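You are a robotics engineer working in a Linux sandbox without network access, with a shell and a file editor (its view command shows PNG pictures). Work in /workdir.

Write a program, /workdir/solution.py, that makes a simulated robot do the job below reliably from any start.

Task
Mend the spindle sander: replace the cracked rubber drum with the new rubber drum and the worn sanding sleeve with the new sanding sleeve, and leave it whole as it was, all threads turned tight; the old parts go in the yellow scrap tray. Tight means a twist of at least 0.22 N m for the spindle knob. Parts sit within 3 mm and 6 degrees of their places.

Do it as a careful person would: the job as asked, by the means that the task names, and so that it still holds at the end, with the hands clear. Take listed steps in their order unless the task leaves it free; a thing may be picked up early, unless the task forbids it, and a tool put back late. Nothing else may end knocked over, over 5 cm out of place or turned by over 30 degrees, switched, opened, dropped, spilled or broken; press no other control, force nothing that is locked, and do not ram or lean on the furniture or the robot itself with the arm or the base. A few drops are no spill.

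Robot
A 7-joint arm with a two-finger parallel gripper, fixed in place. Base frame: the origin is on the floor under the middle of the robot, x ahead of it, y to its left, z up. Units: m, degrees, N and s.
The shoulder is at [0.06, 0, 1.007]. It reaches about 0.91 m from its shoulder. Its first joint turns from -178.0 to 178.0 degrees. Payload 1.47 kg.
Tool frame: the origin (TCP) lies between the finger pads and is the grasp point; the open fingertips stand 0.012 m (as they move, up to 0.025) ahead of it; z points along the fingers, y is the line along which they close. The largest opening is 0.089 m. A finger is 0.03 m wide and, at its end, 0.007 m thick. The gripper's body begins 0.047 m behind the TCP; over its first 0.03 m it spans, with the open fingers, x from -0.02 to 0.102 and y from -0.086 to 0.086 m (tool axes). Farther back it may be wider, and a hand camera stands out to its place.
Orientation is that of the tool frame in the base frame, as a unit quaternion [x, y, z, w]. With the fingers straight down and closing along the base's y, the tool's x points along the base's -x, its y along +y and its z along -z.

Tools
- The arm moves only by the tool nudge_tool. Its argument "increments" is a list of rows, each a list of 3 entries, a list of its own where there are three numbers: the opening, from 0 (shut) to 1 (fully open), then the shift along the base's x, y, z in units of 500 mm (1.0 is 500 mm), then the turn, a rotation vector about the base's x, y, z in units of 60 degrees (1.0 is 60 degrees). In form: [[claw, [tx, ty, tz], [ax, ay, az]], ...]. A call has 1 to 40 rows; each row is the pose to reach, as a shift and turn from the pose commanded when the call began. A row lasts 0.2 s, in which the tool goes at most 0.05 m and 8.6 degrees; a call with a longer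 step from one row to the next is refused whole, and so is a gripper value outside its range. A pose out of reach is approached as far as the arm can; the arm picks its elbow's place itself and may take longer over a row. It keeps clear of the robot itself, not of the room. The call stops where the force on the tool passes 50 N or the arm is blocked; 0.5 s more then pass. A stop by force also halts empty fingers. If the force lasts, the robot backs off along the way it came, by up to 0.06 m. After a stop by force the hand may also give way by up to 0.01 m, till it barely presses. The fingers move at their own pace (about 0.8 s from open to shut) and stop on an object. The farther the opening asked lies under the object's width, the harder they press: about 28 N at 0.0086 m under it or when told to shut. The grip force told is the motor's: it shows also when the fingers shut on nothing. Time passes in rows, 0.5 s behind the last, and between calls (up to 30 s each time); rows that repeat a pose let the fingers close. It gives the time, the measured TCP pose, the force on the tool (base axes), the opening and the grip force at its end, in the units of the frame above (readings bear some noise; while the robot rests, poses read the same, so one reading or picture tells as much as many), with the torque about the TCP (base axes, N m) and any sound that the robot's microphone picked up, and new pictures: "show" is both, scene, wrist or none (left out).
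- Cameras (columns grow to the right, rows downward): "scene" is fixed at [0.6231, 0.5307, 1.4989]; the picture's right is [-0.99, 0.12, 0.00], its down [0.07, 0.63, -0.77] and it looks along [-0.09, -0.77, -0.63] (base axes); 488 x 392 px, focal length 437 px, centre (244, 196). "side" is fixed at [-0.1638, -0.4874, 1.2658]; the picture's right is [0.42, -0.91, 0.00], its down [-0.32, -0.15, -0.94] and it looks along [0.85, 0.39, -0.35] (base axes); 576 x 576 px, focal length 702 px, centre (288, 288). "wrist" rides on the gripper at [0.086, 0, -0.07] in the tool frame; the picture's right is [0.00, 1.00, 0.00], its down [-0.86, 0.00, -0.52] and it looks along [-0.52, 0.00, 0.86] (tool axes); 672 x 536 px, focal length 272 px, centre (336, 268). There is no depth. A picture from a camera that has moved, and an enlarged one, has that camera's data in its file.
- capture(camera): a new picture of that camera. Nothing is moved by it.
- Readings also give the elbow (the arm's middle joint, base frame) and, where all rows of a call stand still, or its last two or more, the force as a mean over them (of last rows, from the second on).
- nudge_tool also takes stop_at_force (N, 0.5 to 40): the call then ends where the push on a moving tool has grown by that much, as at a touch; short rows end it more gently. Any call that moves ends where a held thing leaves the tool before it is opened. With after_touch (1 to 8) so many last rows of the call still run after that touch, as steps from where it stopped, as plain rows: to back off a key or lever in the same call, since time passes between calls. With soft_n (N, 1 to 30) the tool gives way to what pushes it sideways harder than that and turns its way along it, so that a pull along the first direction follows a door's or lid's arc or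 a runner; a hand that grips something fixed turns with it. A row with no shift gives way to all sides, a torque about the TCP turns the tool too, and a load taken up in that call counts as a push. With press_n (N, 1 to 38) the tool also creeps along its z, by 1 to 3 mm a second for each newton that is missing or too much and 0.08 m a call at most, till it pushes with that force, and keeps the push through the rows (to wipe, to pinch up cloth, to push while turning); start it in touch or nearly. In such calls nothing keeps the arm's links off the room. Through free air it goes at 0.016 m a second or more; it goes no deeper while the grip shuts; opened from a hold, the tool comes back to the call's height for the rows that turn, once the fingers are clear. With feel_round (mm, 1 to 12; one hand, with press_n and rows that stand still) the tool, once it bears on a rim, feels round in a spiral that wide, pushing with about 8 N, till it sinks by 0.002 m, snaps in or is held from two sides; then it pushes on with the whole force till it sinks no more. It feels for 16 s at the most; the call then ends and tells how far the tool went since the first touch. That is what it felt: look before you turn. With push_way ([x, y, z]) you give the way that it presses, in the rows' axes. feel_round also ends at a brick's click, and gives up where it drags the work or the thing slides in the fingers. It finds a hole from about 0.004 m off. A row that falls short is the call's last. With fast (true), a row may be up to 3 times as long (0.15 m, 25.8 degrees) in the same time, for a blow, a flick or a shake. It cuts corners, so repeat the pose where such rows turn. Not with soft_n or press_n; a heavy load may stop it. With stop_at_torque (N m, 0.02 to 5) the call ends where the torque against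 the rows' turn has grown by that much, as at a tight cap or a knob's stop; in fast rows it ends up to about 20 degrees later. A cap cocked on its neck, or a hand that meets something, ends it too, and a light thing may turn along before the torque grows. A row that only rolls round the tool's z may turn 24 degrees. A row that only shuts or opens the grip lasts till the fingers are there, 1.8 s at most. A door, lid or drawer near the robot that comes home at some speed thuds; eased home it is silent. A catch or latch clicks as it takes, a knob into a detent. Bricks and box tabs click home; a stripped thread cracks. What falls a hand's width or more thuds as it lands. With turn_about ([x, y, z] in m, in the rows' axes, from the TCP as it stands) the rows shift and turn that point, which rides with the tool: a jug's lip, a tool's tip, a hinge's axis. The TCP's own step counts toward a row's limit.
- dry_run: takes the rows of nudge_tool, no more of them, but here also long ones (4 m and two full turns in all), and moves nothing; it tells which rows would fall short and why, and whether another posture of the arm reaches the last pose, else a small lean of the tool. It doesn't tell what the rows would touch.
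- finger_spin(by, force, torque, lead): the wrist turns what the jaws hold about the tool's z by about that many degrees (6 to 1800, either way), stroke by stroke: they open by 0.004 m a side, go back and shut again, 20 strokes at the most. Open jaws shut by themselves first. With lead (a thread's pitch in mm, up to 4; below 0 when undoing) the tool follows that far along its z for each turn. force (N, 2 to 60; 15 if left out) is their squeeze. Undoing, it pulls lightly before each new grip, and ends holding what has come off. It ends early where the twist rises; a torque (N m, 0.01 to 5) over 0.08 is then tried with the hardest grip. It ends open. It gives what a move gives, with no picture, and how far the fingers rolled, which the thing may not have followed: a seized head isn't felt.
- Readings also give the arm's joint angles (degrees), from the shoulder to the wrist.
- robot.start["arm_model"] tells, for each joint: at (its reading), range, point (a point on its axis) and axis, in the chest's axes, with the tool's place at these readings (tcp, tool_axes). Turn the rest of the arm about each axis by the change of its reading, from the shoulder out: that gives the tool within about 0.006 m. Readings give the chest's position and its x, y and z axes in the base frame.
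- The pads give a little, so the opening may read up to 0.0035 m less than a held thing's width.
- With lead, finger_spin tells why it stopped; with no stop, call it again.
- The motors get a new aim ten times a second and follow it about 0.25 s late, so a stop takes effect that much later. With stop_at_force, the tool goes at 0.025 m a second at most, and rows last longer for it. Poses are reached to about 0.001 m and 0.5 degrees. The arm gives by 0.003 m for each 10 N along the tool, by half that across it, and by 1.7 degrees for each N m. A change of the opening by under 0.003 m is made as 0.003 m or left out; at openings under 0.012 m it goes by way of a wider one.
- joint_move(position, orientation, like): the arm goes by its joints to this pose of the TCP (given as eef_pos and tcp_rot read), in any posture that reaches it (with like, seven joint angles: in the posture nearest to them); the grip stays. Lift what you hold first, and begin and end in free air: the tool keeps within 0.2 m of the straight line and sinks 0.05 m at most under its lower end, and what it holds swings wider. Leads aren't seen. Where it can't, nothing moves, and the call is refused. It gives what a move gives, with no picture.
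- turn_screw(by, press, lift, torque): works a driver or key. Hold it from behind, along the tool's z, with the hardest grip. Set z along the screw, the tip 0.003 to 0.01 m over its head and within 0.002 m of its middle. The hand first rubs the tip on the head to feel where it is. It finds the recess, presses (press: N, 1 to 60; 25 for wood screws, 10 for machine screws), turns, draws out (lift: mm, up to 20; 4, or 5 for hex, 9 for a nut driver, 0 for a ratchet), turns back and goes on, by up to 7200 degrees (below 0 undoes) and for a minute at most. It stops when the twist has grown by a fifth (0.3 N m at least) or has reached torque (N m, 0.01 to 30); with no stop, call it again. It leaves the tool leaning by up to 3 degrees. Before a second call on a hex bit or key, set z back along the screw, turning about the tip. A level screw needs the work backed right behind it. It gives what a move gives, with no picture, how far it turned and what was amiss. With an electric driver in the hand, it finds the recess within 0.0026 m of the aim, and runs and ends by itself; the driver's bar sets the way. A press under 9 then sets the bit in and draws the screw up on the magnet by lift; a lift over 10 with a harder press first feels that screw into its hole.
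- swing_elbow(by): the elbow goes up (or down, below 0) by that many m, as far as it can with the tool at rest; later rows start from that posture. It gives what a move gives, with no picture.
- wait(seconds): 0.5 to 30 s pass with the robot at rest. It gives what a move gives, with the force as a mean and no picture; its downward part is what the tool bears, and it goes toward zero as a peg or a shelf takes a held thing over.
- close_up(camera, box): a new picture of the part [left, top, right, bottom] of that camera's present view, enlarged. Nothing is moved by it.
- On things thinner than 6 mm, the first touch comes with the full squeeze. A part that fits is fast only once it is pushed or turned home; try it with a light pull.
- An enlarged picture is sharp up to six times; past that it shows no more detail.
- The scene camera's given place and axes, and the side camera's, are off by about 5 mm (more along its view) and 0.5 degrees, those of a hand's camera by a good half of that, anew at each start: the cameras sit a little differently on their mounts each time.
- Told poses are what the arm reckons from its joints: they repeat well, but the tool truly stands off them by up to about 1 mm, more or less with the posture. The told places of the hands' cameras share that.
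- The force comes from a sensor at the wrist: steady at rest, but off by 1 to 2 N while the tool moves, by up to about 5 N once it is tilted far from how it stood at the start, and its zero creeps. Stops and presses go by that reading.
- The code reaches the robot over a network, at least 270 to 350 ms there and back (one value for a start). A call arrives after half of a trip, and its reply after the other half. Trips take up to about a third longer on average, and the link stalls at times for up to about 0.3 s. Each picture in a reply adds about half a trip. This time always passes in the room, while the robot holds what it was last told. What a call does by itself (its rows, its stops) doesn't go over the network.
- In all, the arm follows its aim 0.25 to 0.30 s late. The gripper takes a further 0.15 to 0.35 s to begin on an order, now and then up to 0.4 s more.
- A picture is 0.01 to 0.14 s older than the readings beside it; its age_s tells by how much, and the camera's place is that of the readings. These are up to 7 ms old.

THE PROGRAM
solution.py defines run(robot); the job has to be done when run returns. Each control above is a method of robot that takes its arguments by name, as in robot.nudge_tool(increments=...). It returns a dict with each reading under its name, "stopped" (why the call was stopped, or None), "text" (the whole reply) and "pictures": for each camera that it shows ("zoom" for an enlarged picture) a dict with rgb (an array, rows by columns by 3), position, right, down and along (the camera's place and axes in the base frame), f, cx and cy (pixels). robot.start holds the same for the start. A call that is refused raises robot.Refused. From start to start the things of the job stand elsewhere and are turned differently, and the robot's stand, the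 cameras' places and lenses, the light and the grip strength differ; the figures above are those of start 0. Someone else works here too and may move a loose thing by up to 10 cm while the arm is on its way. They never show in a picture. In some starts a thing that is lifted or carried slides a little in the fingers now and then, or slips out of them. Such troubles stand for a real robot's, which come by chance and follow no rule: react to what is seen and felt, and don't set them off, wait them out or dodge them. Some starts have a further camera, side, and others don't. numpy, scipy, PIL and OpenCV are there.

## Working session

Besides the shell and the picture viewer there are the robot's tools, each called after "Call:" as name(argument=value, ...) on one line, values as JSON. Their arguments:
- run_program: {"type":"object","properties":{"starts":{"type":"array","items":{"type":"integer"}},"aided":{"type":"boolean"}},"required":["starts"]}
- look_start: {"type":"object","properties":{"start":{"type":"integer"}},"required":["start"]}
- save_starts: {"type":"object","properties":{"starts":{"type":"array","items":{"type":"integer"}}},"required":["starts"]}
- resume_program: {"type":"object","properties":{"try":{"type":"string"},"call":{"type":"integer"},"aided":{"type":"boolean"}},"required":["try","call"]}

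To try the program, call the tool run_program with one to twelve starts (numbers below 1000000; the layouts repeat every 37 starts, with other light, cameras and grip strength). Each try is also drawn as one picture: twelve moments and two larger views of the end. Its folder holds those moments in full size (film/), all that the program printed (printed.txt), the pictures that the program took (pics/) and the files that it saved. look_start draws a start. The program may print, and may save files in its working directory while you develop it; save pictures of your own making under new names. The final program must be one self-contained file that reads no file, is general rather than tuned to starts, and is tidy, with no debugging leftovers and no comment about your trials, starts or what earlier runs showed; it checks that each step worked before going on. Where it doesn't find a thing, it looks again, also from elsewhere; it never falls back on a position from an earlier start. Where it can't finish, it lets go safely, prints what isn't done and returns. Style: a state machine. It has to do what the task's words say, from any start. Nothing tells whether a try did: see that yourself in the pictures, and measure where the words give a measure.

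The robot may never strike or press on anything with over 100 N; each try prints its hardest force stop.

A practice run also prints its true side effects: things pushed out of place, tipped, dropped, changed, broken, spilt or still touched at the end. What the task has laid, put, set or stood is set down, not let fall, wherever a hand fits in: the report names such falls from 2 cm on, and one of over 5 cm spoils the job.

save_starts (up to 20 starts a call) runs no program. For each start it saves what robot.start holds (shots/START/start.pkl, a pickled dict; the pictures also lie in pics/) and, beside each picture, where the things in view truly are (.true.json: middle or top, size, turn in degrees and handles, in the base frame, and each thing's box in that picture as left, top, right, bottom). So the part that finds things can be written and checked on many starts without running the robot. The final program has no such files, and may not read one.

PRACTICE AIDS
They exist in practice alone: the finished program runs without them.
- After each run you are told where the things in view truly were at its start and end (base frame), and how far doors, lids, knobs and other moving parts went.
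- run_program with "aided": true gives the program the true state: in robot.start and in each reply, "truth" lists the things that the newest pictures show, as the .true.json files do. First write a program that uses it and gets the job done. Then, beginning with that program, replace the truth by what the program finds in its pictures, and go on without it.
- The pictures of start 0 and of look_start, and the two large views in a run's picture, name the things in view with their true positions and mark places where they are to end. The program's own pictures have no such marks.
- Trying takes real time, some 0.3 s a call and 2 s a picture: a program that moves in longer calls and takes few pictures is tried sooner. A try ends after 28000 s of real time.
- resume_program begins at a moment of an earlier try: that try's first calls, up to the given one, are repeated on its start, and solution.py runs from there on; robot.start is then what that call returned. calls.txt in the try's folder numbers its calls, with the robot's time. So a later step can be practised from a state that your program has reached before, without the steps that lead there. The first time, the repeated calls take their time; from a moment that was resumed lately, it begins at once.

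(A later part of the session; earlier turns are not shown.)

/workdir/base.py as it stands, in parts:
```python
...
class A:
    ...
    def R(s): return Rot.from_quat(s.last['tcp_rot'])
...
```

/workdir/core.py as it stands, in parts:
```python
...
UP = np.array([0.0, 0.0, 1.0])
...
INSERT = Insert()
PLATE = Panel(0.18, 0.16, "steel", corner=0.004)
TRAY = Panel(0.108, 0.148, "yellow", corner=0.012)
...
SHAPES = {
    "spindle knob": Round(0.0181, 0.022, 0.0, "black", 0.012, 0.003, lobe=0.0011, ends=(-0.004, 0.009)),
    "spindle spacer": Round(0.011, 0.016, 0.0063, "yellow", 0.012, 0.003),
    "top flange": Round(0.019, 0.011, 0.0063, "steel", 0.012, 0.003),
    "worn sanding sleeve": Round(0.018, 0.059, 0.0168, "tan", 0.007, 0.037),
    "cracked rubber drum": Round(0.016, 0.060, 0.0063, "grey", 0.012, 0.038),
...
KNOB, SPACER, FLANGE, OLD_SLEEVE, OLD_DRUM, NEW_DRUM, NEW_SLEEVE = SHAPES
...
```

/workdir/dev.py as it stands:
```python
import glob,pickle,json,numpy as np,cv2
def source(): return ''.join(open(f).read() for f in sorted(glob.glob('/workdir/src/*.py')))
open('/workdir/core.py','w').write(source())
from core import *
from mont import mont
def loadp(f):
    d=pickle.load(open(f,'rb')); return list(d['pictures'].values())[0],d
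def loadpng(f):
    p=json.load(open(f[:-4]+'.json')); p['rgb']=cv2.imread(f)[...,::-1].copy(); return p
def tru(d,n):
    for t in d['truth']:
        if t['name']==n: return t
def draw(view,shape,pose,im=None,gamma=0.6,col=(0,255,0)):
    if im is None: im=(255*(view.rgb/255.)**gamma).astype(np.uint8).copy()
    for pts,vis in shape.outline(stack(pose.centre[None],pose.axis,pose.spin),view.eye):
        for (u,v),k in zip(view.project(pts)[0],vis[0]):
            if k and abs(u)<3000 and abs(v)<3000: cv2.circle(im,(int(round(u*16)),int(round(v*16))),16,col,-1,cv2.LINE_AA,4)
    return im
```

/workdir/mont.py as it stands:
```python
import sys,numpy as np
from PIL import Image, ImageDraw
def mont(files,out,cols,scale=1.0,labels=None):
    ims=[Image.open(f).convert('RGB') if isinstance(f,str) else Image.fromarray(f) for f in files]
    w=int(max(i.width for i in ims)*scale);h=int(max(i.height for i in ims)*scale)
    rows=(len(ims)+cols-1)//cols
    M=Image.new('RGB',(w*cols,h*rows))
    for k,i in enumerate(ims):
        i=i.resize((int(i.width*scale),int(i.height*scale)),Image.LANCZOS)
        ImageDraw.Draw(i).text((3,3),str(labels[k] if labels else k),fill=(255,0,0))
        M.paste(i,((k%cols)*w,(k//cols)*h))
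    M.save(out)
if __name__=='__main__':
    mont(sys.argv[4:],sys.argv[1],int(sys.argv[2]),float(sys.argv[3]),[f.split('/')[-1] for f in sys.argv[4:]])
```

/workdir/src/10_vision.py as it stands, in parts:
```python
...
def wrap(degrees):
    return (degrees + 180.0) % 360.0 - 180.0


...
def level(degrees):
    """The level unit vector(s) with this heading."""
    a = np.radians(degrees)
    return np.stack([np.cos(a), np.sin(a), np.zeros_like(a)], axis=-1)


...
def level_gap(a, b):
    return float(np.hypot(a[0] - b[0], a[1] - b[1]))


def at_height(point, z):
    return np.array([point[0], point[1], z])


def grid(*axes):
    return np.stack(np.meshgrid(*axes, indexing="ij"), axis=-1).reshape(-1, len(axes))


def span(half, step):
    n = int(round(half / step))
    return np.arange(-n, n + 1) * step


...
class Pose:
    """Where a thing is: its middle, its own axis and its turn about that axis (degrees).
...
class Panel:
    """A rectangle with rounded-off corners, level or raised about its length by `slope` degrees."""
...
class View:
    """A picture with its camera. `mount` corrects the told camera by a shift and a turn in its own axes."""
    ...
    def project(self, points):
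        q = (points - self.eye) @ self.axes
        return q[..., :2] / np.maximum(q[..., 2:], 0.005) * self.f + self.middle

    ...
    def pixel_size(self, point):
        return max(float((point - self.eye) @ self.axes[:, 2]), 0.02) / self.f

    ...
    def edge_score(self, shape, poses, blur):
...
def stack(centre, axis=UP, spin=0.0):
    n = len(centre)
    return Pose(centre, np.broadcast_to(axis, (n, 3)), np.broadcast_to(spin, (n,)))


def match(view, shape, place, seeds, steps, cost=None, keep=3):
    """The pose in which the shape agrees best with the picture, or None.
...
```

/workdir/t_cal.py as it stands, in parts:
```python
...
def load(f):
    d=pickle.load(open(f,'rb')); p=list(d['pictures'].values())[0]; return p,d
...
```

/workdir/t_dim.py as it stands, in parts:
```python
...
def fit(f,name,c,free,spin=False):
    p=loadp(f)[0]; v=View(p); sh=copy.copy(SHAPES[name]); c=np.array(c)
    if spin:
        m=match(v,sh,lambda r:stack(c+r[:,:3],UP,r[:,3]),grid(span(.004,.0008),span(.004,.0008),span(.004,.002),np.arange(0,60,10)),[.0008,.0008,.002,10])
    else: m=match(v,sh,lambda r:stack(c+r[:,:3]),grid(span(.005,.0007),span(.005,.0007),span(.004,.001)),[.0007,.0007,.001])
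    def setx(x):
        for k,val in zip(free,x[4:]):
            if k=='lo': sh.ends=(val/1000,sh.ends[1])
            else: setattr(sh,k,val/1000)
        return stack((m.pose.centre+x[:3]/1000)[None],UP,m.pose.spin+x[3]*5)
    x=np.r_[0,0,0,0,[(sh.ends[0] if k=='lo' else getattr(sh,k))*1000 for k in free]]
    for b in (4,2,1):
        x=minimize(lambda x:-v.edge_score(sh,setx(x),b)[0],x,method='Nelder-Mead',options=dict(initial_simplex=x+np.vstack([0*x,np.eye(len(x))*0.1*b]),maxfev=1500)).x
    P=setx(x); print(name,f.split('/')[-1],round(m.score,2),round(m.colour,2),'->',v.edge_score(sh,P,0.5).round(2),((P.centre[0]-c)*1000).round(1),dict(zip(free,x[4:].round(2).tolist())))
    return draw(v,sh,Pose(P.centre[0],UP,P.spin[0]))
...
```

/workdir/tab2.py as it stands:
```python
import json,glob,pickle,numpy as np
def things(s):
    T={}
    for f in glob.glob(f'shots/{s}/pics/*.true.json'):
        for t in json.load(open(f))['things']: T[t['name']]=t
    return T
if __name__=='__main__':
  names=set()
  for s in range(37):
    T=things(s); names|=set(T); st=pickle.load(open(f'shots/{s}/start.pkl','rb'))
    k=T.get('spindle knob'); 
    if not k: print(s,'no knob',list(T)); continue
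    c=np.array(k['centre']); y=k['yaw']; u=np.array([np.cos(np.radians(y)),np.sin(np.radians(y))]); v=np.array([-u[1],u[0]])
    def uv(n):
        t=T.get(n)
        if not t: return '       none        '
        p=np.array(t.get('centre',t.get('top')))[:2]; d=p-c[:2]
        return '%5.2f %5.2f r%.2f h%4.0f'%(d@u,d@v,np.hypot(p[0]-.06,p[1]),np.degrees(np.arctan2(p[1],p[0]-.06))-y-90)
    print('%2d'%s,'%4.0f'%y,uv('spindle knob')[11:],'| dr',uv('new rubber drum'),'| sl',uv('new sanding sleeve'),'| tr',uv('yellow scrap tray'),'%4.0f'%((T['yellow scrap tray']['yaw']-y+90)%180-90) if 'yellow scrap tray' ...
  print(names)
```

View /workdir/v/a.png

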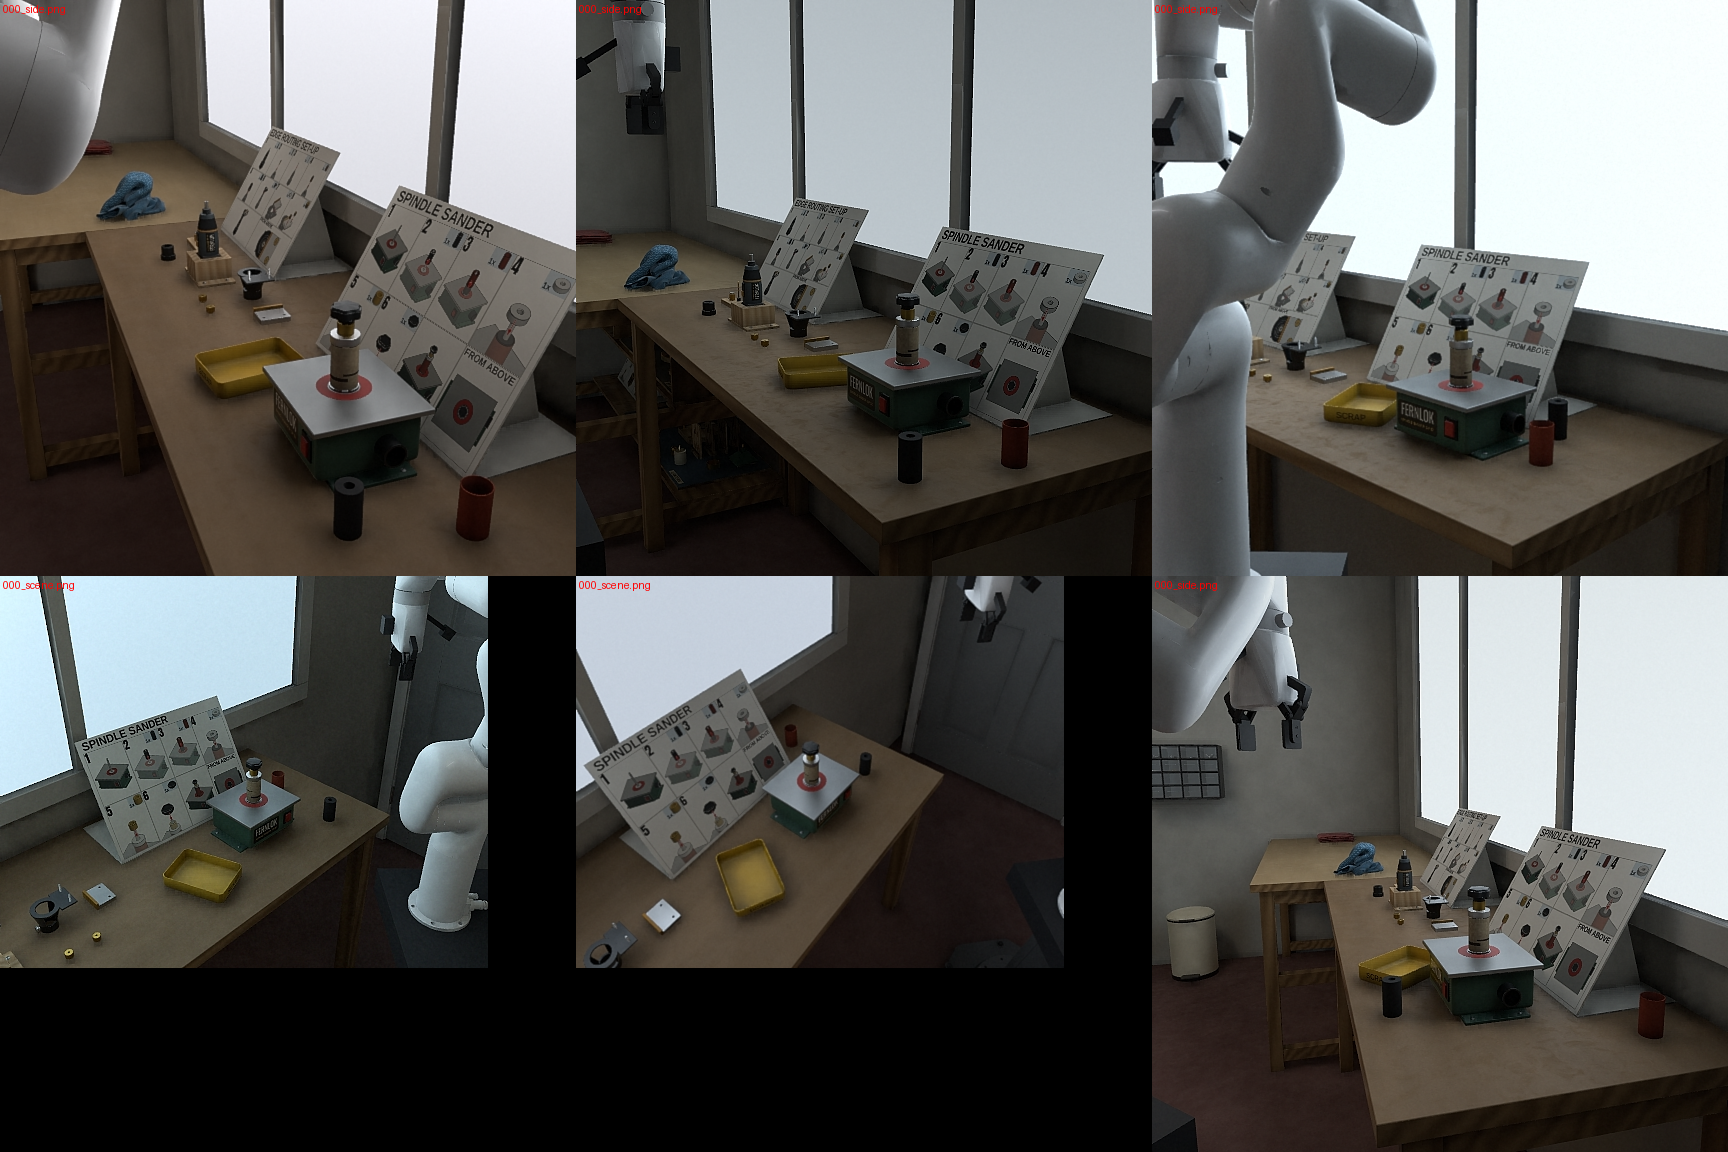

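```bash
cd /workdir; cat > t_hand.py <<'E'
from dev import *
import itertools
def tip(w): return 0.012+np.sqrt(0.055**2-(0.035465-(0.089-w)/2)**2)-0.042039
def boxes(w):
    t=tip(w); h=w/2; B=[]
    for s in (-1,1):
        B+=[((-.015,.015),(s*h,s*(h+.008)),(t-.03,t)),((-.016,.016),(s*h,s*(h+.028)),(t-.06,t-.03)),((-.02,.02),(s*.02,s*(h+.042)),(-.1,t-.05))]
    B+=[((-.022,.022),(-.04,.04),(-.075,-.047)),((-.04,.04),(-.058,.058),(-.15,-.075)),((.066,.118),(-.024,.024),(-.108,-.058)),((-.075,.04),(-.025,.025),(-.15,-.09))]
    return B
ims=[]
for s,c in [(0,'scene'),(3,'scene'),(6,'side'),(32,'side'),(14,'scene'),(9,'scene'),(24,'side'),(35,'side'),(35,'scene'),(21,'scene'),(27,'scene'),(36,'side')]:
    st=pickle.load(open(f'shots/{s}/start.pkl','rb')); v=View(st['pictures'][c]); p=np.array(st['eef_pos']); R=Rot.from_quat(st['tcp_rot'])
    m=v.project(p+R.apply([0,0,-.07])); k=4; h=int(.14/v.pixel_size(p))
    k=420/(2*h)
    M=np.array([[k,0,210-k*m[0]],[0,k,210-k*m[1]]]); im=cv2.warpAffine((255*(v.rgb/255)**.6).astype(np.uint8),M,(420,420),flags=cv2.INTER_CUBIC)
    for b in boxes(.089):
        q=(v.project(p+R.apply(np.array(list(itertools.product(*b)))))-m)*k+210
        cv2.polylines(im,[cv2.convexHull(q.astype(np.int32))],True,(0,255,0),1)
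    ims.append(im)
mont(ims,'v/a.png',4,1)
E
python3 t_hand.py
```

```text
(no output)
```

View /workdir/v/a.png

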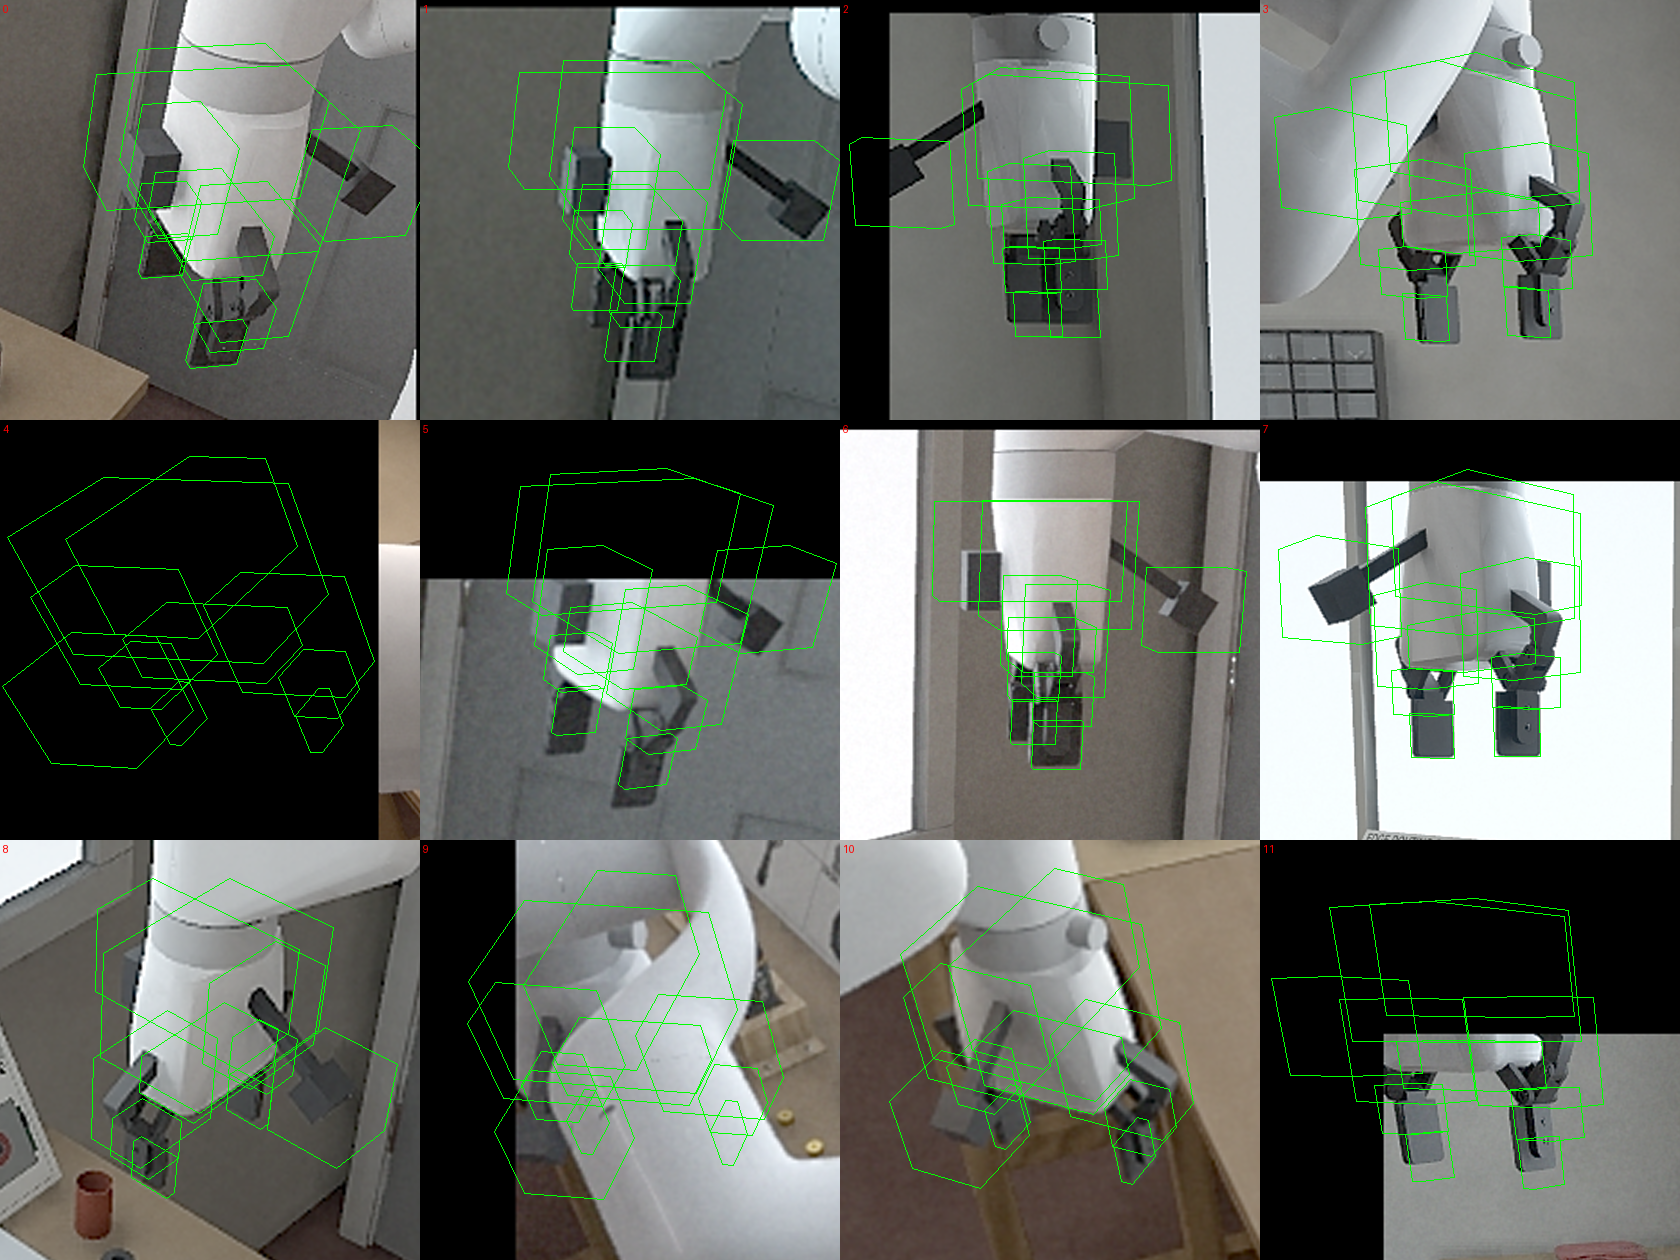

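```bash
cd /workdir; cat > t_ring.py <<'E'
from dev import *
from tab2 import things
import time
G=grid(span(.9,.005),span(.9,.005)); G=G[(np.hypot(G[:,0]-.06,G[:,1])<.9)&(np.hypot(G[:,0]-.06,G[:,1])>.2)]
for s in range(37):
    st=pickle.load(open(f'shots/{s}/start.pkl','rb')); c=np.array(things(s)['spindle knob']['centre']); o=f'{s:2d} '
    for n,p in st['pictures'].items():
        t=time.time(); v=View(p)
        m=match(v,INSERT,lambda r:stack(np.c_[r,np.full(len(r),.824)]),G,[.005,.005])
        o+=f'| {n:5s} '+(f'{level_gap(m.pose.centre,c)*1000:6.1f} s{m.score:.2f} c{m.colour:.2f}' if m else '      none        ')+f' {time.time()-t:.1f}'
    print(o)
E
python3 t_ring.py
```

```text
 0 | scene    1.7 s0.57 c0.72 0.2| wrist    2.0 s0.61 c0.77 0.2| side    11.8 s0.62 c0.74 0.2
 1 | scene    5.4 s0.56 c0.75 0.2| wrist    5.1 s0.62 c0.77 0.2| side    15.3 s0.60 c0.69 0.2
 2 | scene    8.3 s0.55 c0.73 0.2| wrist    1.3 s0.53 c0.67 0.2| side    11.7 s0.59 c0.76 0.2
 3 | scene   27.7 s0.54 c0.73 0.2| wrist    1.6 s0.56 c0.69 0.2| side     2.0 s0.59 c0.70 0.2
 4 | scene    4.9 s0.59 c0.69 0.2| wrist    2.3 s0.57 c0.75 0.2| side    11.5 s0.59 c0.71 0.2
 5 | scene   11.4 s0.60 c0.75 0.2| wrist    2.8 s0.55 c0.76 0.2| side    18.4 s0.61 c0.76 0.2
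 6 | scene   10.8 s0.57 c0.72 0.2| wrist    1.4 s0.45 c0.60 0.2| side    30.1 s0.47 c0.70 0.2
 7 | scene    1.8 s0.60 c0.75 0.2| wrist    1.1 s0.58 c0.78 0.2| side     2.2 s0.59 c0.69 0.2
 8 | scene    5.9 s0.54 c0.73 0.2| wrist    5.7 s0.55 c0.78 0.2| side    13.8 s0.51 c0.69 0.2
 9 | scene   17.6 s0.50 c0.78 0.2| wrist    1.3 s0.57 c0.74 0.2| side    10.6 s0.59 c0.71 0.2
10 | scene    4.8 s0.58 c0.72 0.2| wrist    6.9 s0.61 c0.75 0.2| side     3.1 s0.58 c0.69 0.2
11 | scene   10.5 s0.56 c0.74 0.2| wrist    6.0 s0.50 c0.69 0.2| side     6.9 s0.66 c0.76 0.2
12 | scene    3.9 s0.62 c0.77 0.2| wrist    2.3 s0.55 c0.73 0.2| side     1.3 s0.54 c0.69 0.2
13 | scene    3.9 s0.56 c0.79 0.2| wrist    5.3 s0.60 c0.76 0.2| side    12.7 s0.59 c0.71 0.2
14 | scene    3.9 s0.55 c0.72 0.2| wrist    2.4 s0.61 c0.72 0.2| side    16.3 s0.55 c0.76 0.2
15 | scene   29.2 s0.58 c0.74 0.2| wrist    3.1 s0.60 c0.76 0.2| side    14.2 s0.59 c0.76 0.2
16 | scene   23.9 s0.60 c0.76 0.2| wrist    5.8 s0.55 c0.73 0.2| side     9.1 s0.59 c0.74 0.3
17 | scene    3.8 s0.58 c0.77 0.2| wrist    3.3 s0.62 c0.81 0.2| side    11.5 s0.54 c0.69 0.2
18 | scene   15.8 s0.59 c0.71 0.2| wrist    5.0 s0.62 c0.73 0.3| side     5.5 s0.59 c0.69 0.2
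19 | scene    9.3 s0.64 c0.78 0.2| wrist    3.0 s0.57 c0.73 0.2| side     9.2 s0.61 c0.76 0.2
20 | scene    9.2 s0.56 c0.74 0.2| wrist    2.9 s0.52 c0.74 0.2| side     7.6 s0.56 c0.78 0.2
21 | scene   19.1 s0.59 c0.78 0.2| wrist    8.4 s0.60 c0.75 0.2| side     3.6 s0.58 c0.69 0.2
22 | scene    6.8 s0.58 c0.73 0.2| wrist    3.6 s0.58 c0.71 0.2| side    11.6 s0.61 c0.71 0.2
23 | scene    7.3 s0.54 c0.71 0.2| wrist    0.4 s0.62 c0.78 0.2| side     3.9 s0.59 c0.76 0.2
24 | scene   14.6 s0.59 c0.75 0.2| wrist    6.6 s0.60 c0.73 0.2| side     3.3 s0.58 c0.69 0.2
25 | scene    3.2 s0.58 c0.72 0.2| wrist    1.5 s0.60 c0.74 0.2| side    13.1 s0.57 c0.72 0.2
26 | scene    6.2 s0.57 c0.70 0.2| wrist    2.5 s0.58 c0.71 0.2| side    35.4 s0.42 c0.69 0.2
27 | scene    2.2 s0.57 c0.73 0.2| wrist    8.5 s0.61 c0.72 0.2| side    18.2 s0.58 c0.72 0.2
28 | scene   11.1 s0.61 c0.72 0.2| wrist    3.3 s0.55 c0.76 0.2| side    10.3 s0.60 c0.74 0.2
29 | scene    6.5 s0.57 c0.79 0.2| wrist    3.2 s0.18 c0.24 0.3| side    11.0 s0.60 c0.69 0.2
30 | scene   24.4 s0.58 c0.73 0.2| wrist    6.6 s0.59 c0.80 0.2| side    17.6 s0.54 c0.76 0.2
31 | scene   31.4 s0.56 c0.72 0.2| wrist    6.8 s0.59 c0.72 0.2| side     5.7 s0.58 c0.75 0.2
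32 | scene   14.1 s0.56 c0.73 0.2| wrist    6.3 s0.58 c0.69 0.2| side    11.6 s0.51 c0.72 0.2
33 | scene   21.7 s0.56 c0.75 0.2| wrist    2.9 s0.53 c0.73 0.2| side    12.0 s0.62 c0.69 0.2
34 | scene   10.6 s0.57 c0.72 0.2| wrist   10.0 s0.20 c0.21 0.2| side    22.8 s0.58 c0.74 0.2
35 | scene    7.9 s0.58 c0.77 0.2| wrist    0.5 s0.59 c0.75 0.2| side     2.1 s0.61 c0.75 0.2
36 | scene   16.2 s0.59 c0.70 0.2| wrist    8.4 s0.62 c0.79 0.2| side    16.1 s0.54 c0.71 0.2
```

```bash
cd /workdir; cat > t_sur.py <<'E'
from dev import *
import time,copy
from scipy.optimize import minimize
ims=[]
for s in (1,2,3,6,7,23,34):
    V=[];D=[]
    for n in ('s0','s1'):
        p,d=loadp(f'runs/014_start{s}/{n}.pkl'); V.append(View(p)); D.append(d)
    T={t['name']:t for d in D for t in d['truth']}
    k=T['spindle knob']; c=np.array(k['centre']); c[2]=.824; y=k['yaw']
    for v in V:
        m=match(v,INSERT,lambda r:stack(c+np.c_[r,0*r[:,0]]),grid(span(.04,.003),span(.04,.003)),[.003,.003]); cc=m.pose.centre
        mp=match(v,PLATE,lambda r:stack(cc+np.c_[r[:,:2],0*r[:,0]],UP,r[:,2]),grid([0],[0],np.arange(0,180,2.)),[.002,.002,2])
        o=f'{s} plate {wrap(2*(mp.pose.spin-y))/2:.1f} {mp.score:.2f}'
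        im=draw(v,PLATE,mp.pose)
        L=Panel(.42,.297,'steel',slope=62.)
        u,w=level(y),level(y+90)
        t=time.time()
        ml=match(v,L,lambda r:stack(at_height(c,.873)+r[:,:1]*u+r[:,1:2]*w,UP,y+r[:,2]),grid(span(.3,.008),np.arange(.1,.3,.008),span(16,2)),[.008,.008,2])
        d=ml.pose.centre-T['sander leaflet']['centre']
        o+=f' leaf du {d@u*1000:.0f} dv {d@w*1000:.0f} {ml.pose.spin-T["sander leaflet"]["yaw"]:.1f} s{ml.score:.2f} c{ml.colour:.2f} {time.time()-t:.1f}s'
        im=draw(v,L,ml.pose,im,col=(255,0,255))
        t=time.time()
        mt=match(v,TRAY,lambda r:stack(at_height(c,.77)+np.c_[r[:,:2],0*r[:,0]],UP,r[:,2]),grid(span(.4,.008),span(.4,.008),np.arange(0,180,7.5)),[.008,.008,7.5])
        if mt:
            o+=f' tray {level_gap(mt.pose.centre,T["scrap tray"]["centre"])*1000:.0f} {wrap(2*(mt.pose.spin-T["scrap tray"]["yaw"]))/2:.1f} s{mt.score:.2f} c{mt.colour:.2f} {time.time()-t:.1f}s'; im=draw(v,TRAY,mt.pose,im,col=(0,0,255))
        for n in (NEW_DRUM,NEW_SLEEVE):
            t=time.time()
            G=grid(span(.35,.004),span(.35,.004)); G=G[np.hypot(*G.T)>.1]
            mm=match(v,SHAPES[n],lambda r:stack(at_height(c,.77)+np.c_[r[:,:2],0*r[:,0]]),G,[.004,.004],keep=5)
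            if mm: o+=f' | {level_gap(mm.pose.centre,T[n]["centre"])*1000:.0f} s{mm.score:.2f} c{mm.colour:.2f} {time.time()-t:.1f}s'; im=draw(v,SHAPES[n],mm.pose,im,col=(0,255,255))
        print(o); ims.append(im)
mont(ims[:12],'v/a.png',4,.7)
E
python3 t_sur.py
```

```text
1 plate 0.0 0.80 leaf du 1 dv -21 1.1 s0.29 c0.80 0.3s tray 1 -0.6 s0.69 c0.96 0.4s | 0 s0.65 c1.00 0.2s | 2 s0.51 c1.00 0.2s
1 plate -0.2 0.77 leaf du 214 dv -15 -0.7 s0.20 c0.56 0.3s tray 6 -0.3 s0.41 c0.69 0.4s | 5 s0.61 c1.00 0.2s | 4 s0.58 c1.00 0.1s
2 plate -0.2 0.68 leaf du 0 dv -28 -1.5 s0.26 c0.86 0.3s tray 25 -0.9 s0.62 c0.97 0.4s | 1 s0.67 c1.00 0.2s | 0 s0.56 c1.00 0.2s
2 plate 0.1 0.63 leaf du 9 dv -21 1.4 s0.24 c0.76 0.3s tray 88 -15.1 s0.13 c0.16 0.4s | 1 s0.61 c0.85 0.2s | 0 s0.64 c1.00 0.1s
3 plate -0.2 0.74 leaf du 1 dv -24 -0.3 s0.40 c0.79 0.3s tray 3 -0.4 s0.78 c1.00 0.4s | 1 s0.61 c0.90 0.2s | 2 s0.41 c1.00 0.2s
3 plate -0.3 0.75 leaf du 7 dv -18 2.1 s0.19 c0.48 0.3s tray 542 -26.8 s0.14 c0.14 0.4s | 2 s0.52 c0.55 0.2s | 1 s0.61 c1.00 0.1s
6 plate 0.1 0.55 leaf du -9 dv -17 -0.2 s0.29 c0.80 0.3s tray 4 0.6 s0.75 c1.00 0.4s | 242 s0.32 c1.00 0.3s | 259 s0.05 c0.20 0.1s
6 plate -0.0 0.53 leaf du 110 dv -17 -0.6 s0.27 c0.72 0.3s tray 15 1.4 s0.11 c0.20 0.4s | 1 s0.61 c0.98 0.2s | 2 s0.56 c1.00 0.1s
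7 plate -0.1 0.48 leaf du -1 dv -21 0.4 s0.35 c0.84 0.3s tray 4 0.3 s0.76 c1.00 0.4s | 2 s0.63 c1.00 0.2s | 3 s0.44 c1.00 0.2s
7 plate 0.0 0.46 leaf du 7 dv -21 2.1 s0.23 c0.64 0.3s tray 57 0.8 s0.18 c0.44 0.4s | 3 s0.65 c0.92 0.2s | 3 s0.56 c1.00 0.1s
23 plate -0.1 0.51 leaf du 2 dv -27 -0.7 s0.32 c0.91 0.3s tray 2 -0.4 s0.79 c1.00 0.4s | 2 s0.49 c1.00 0.3s | 15 s0.06 c0.02 0.2s
23 plate -0.6 0.52 leaf du 13 dv -24 3.1 s0.25 c0.76 0.3s tray 15 -2.7 s0.28 c0.68 0.4s | 2 s0.69 c1.00 0.3s | 2 s0.62 c0.97 0.1sTraceback (most recent call last):
  File "/workdir/t_sur.py", line 26, in <module>
    o+=f' tray {level_gap(mt.pose.centre,T["scrap tray"]["centre"])*1000:.0f} {wrap(2*(mt.pose.spin-T["scrap tray"]["yaw"]))/2:.1f} s{mt.score:.2f} c{mt.colour:.2f} {time.time()-t:.1f}s'; im=draw(v,TRAY,mt.pose,im,col=(0,0,255))
                                         ~^^^^^^^^^^^^^^
KeyError: 'scrap tray'
```

View /workdir/v/a.png

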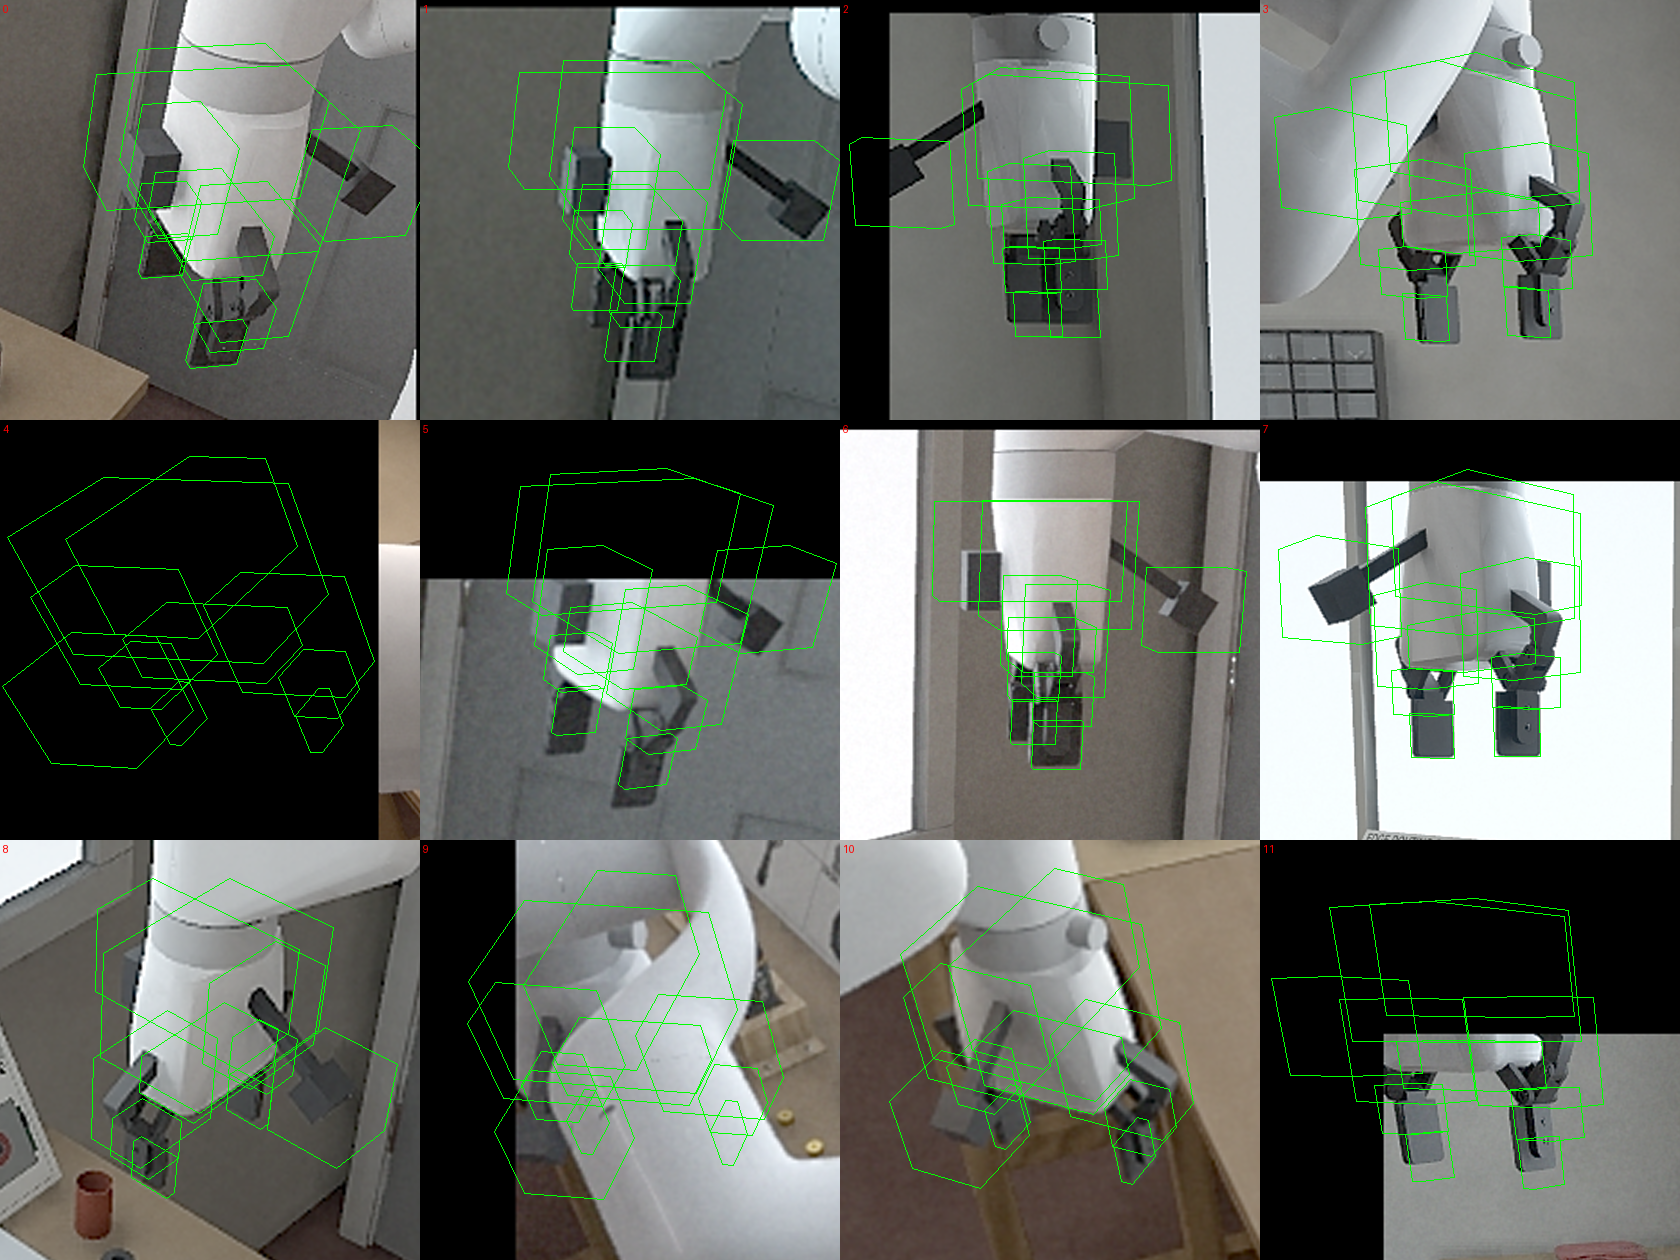

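```bash
cd /workdir; cat > t_leaf.py <<'E'
from dev import *
from tab2 import things
from scipy.optimize import minimize
ims=[]
for s in (1,2,3,6,7,23,34):
    V=[];D=[]
    for n in ('s0','s1'):
        p,d=loadp(f'runs/014_start{s}/{n}.pkl'); V.append(View(p)); D.append(d)
    for n in 's0 s1 tray d0 e0'.split():
        p,d=loadp(f'runs/014_start{s}/{n}.pkl')
        print('    ',n,[(t['name'][:9],t.get('centre',t.get('top'))[:2]) for t in d['truth'] if t['name'][:3] in ('new','yel','san')]) if s in (2,6) else 0
    T={t['name']:t for d in D for t in d['truth']}
    k=T['sander leaflet']; c=np.array(k['centre']); y=k['yaw']; u,w=level(y),level(y+90)
    def mk(x): return Panel(.42+x[3]/100,.297+x[4]/100,'steel',slope=62+x[5]),stack((c+u*x[0]/100+w*(x[1]/100-.022)+UP*x[6]/100)[None],UP,y+x[2])
    x=np.zeros(7)
    for b in (8,4,2,1):
        x=minimize(lambda x:-sum(v.edge_score(*mk(x),b)[0] for v in V),x,method='Nelder-Mead',options=dict(initial_simplex=x+np.vstack([0*x,np.eye(7)*.15*b]),maxfev=2000)).x
    L,P=mk(x); print(s,k['size'],x.round(1),[v.edge_score(L,P,1).round(2) for v in V])
    ims+=[draw(v,L,Pose(P.centre[0],UP,P.spin[0])) for v in V]
mont(ims[:12],'v/a.png',4,.7)
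print(things(2)['yellow scrap tray'])
E
python3 t_leaf.py
```

```text
1 [0.42, 0.193, 0.265] [ 0.6  0.1 -0.1 -1.  -1.6 -2.4  1.8] [array([0.49]), array([0.26])]
     s0 [('new rubbe', [0.504, -0.427]), ('new sandi', [0.359, -0.291]), ('yellow sc', [0.722, -0.118]), ('sander le', [0.745, -0.416])]
     s1 [('new rubbe', [0.504, -0.427]), ('new sandi', [0.359, -0.291]), ('yellow sc', [0.722, -0.118]), ('sander le', [0.745, -0.416])]
     tray [('new rubbe', [0.504, -0.427]), ('new sandi', [0.359, -0.291]), ('yellow sc', [0.722, -0.118]), ('sander le', [0.745, -0.416])]
     d0 [('new rubbe', [0.504, -0.427]), ('new sandi', [0.359, -0.291]), ('yellow sc', [0.722, -0.118]), ('sander le', [0.745, -0.416])]
     e0 [('new rubbe', [0.504, -0.427]), ('new sandi', [0.359, -0.291]), ('yellow sc', [0.722, -0.118]), ('sander le', [0.745, -0.416])]
2 [0.42, 0.193, 0.265] [ 0.1 -0.7 -0.7 -2.3 -0.5 -1.5  1.3] [array([0.37]), array([0.39])]
3 [0.42, 0.193, 0.265] [ 0.8 -0.5 -0.3 -2.8 -1.2 -2.4  1.7] [array([0.48]), array([0.32])]
     s0 [('new rubbe', [0.547, -0.154]), ('new sandi', [0.698, -0.182]), ('yellow sc', [0.633, 0.29]), ('sander le', [0.856, 0.095])]
     s1 [('new rubbe', [0.547, -0.154]), ('new sandi', [0.698, -0.182]), ('yellow sc', [0.633, 0.29]), ('sander le', [0.856, 0.095])]
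     tray [('new rubbe', [0.547, -0.154]), ('new sandi', [0.698, -0.182]), ('yellow sc', [0.633, 0.29]), ('sander le', [0.856, 0.095])]
     d0 [('new rubbe', [0.547, -0.154]), ('new sandi', [0.698, -0.182]), ('yellow sc', [0.633, 0.29]), ('sander le', [0.856, 0.095])]
     e0 [('new rubbe', [0.547, -0.154]), ('new sandi', [0.698, -0.182]), ('yellow sc', [0.633, 0.29]), ('sander le', [0.856, 0.095])]
6 [0.42, 0.193, 0.265] [ 0.1 -0.6 -0.6 -3.4 -3.  -1.7  2.6] [array([0.39]), array([0.34])]
7 [0.42, 0.193, 0.265] [ 1.3 -0.4  1.1 -4.7  0.3  0.2  0.3] [array([0.33]), array([0.22])]
23 [0.42, 0.193, 0.265] [ 0.2 -0.4 -0.1 -0.7  0.1 -1.3  0.5] [array([0.39]), array([0.34])]
34 [0.42, 0.193, 0.265] [ 0.3  0.3 -0.1 -0.2  0.8 -1.8  0.4] [array([0.45]), array([0.38])]
{'name': 'yellow scrap tray', 'top': [0.722, -0.118, 0.744], 'size': [0.104, 0.144], 'yaw': -126.0}
```

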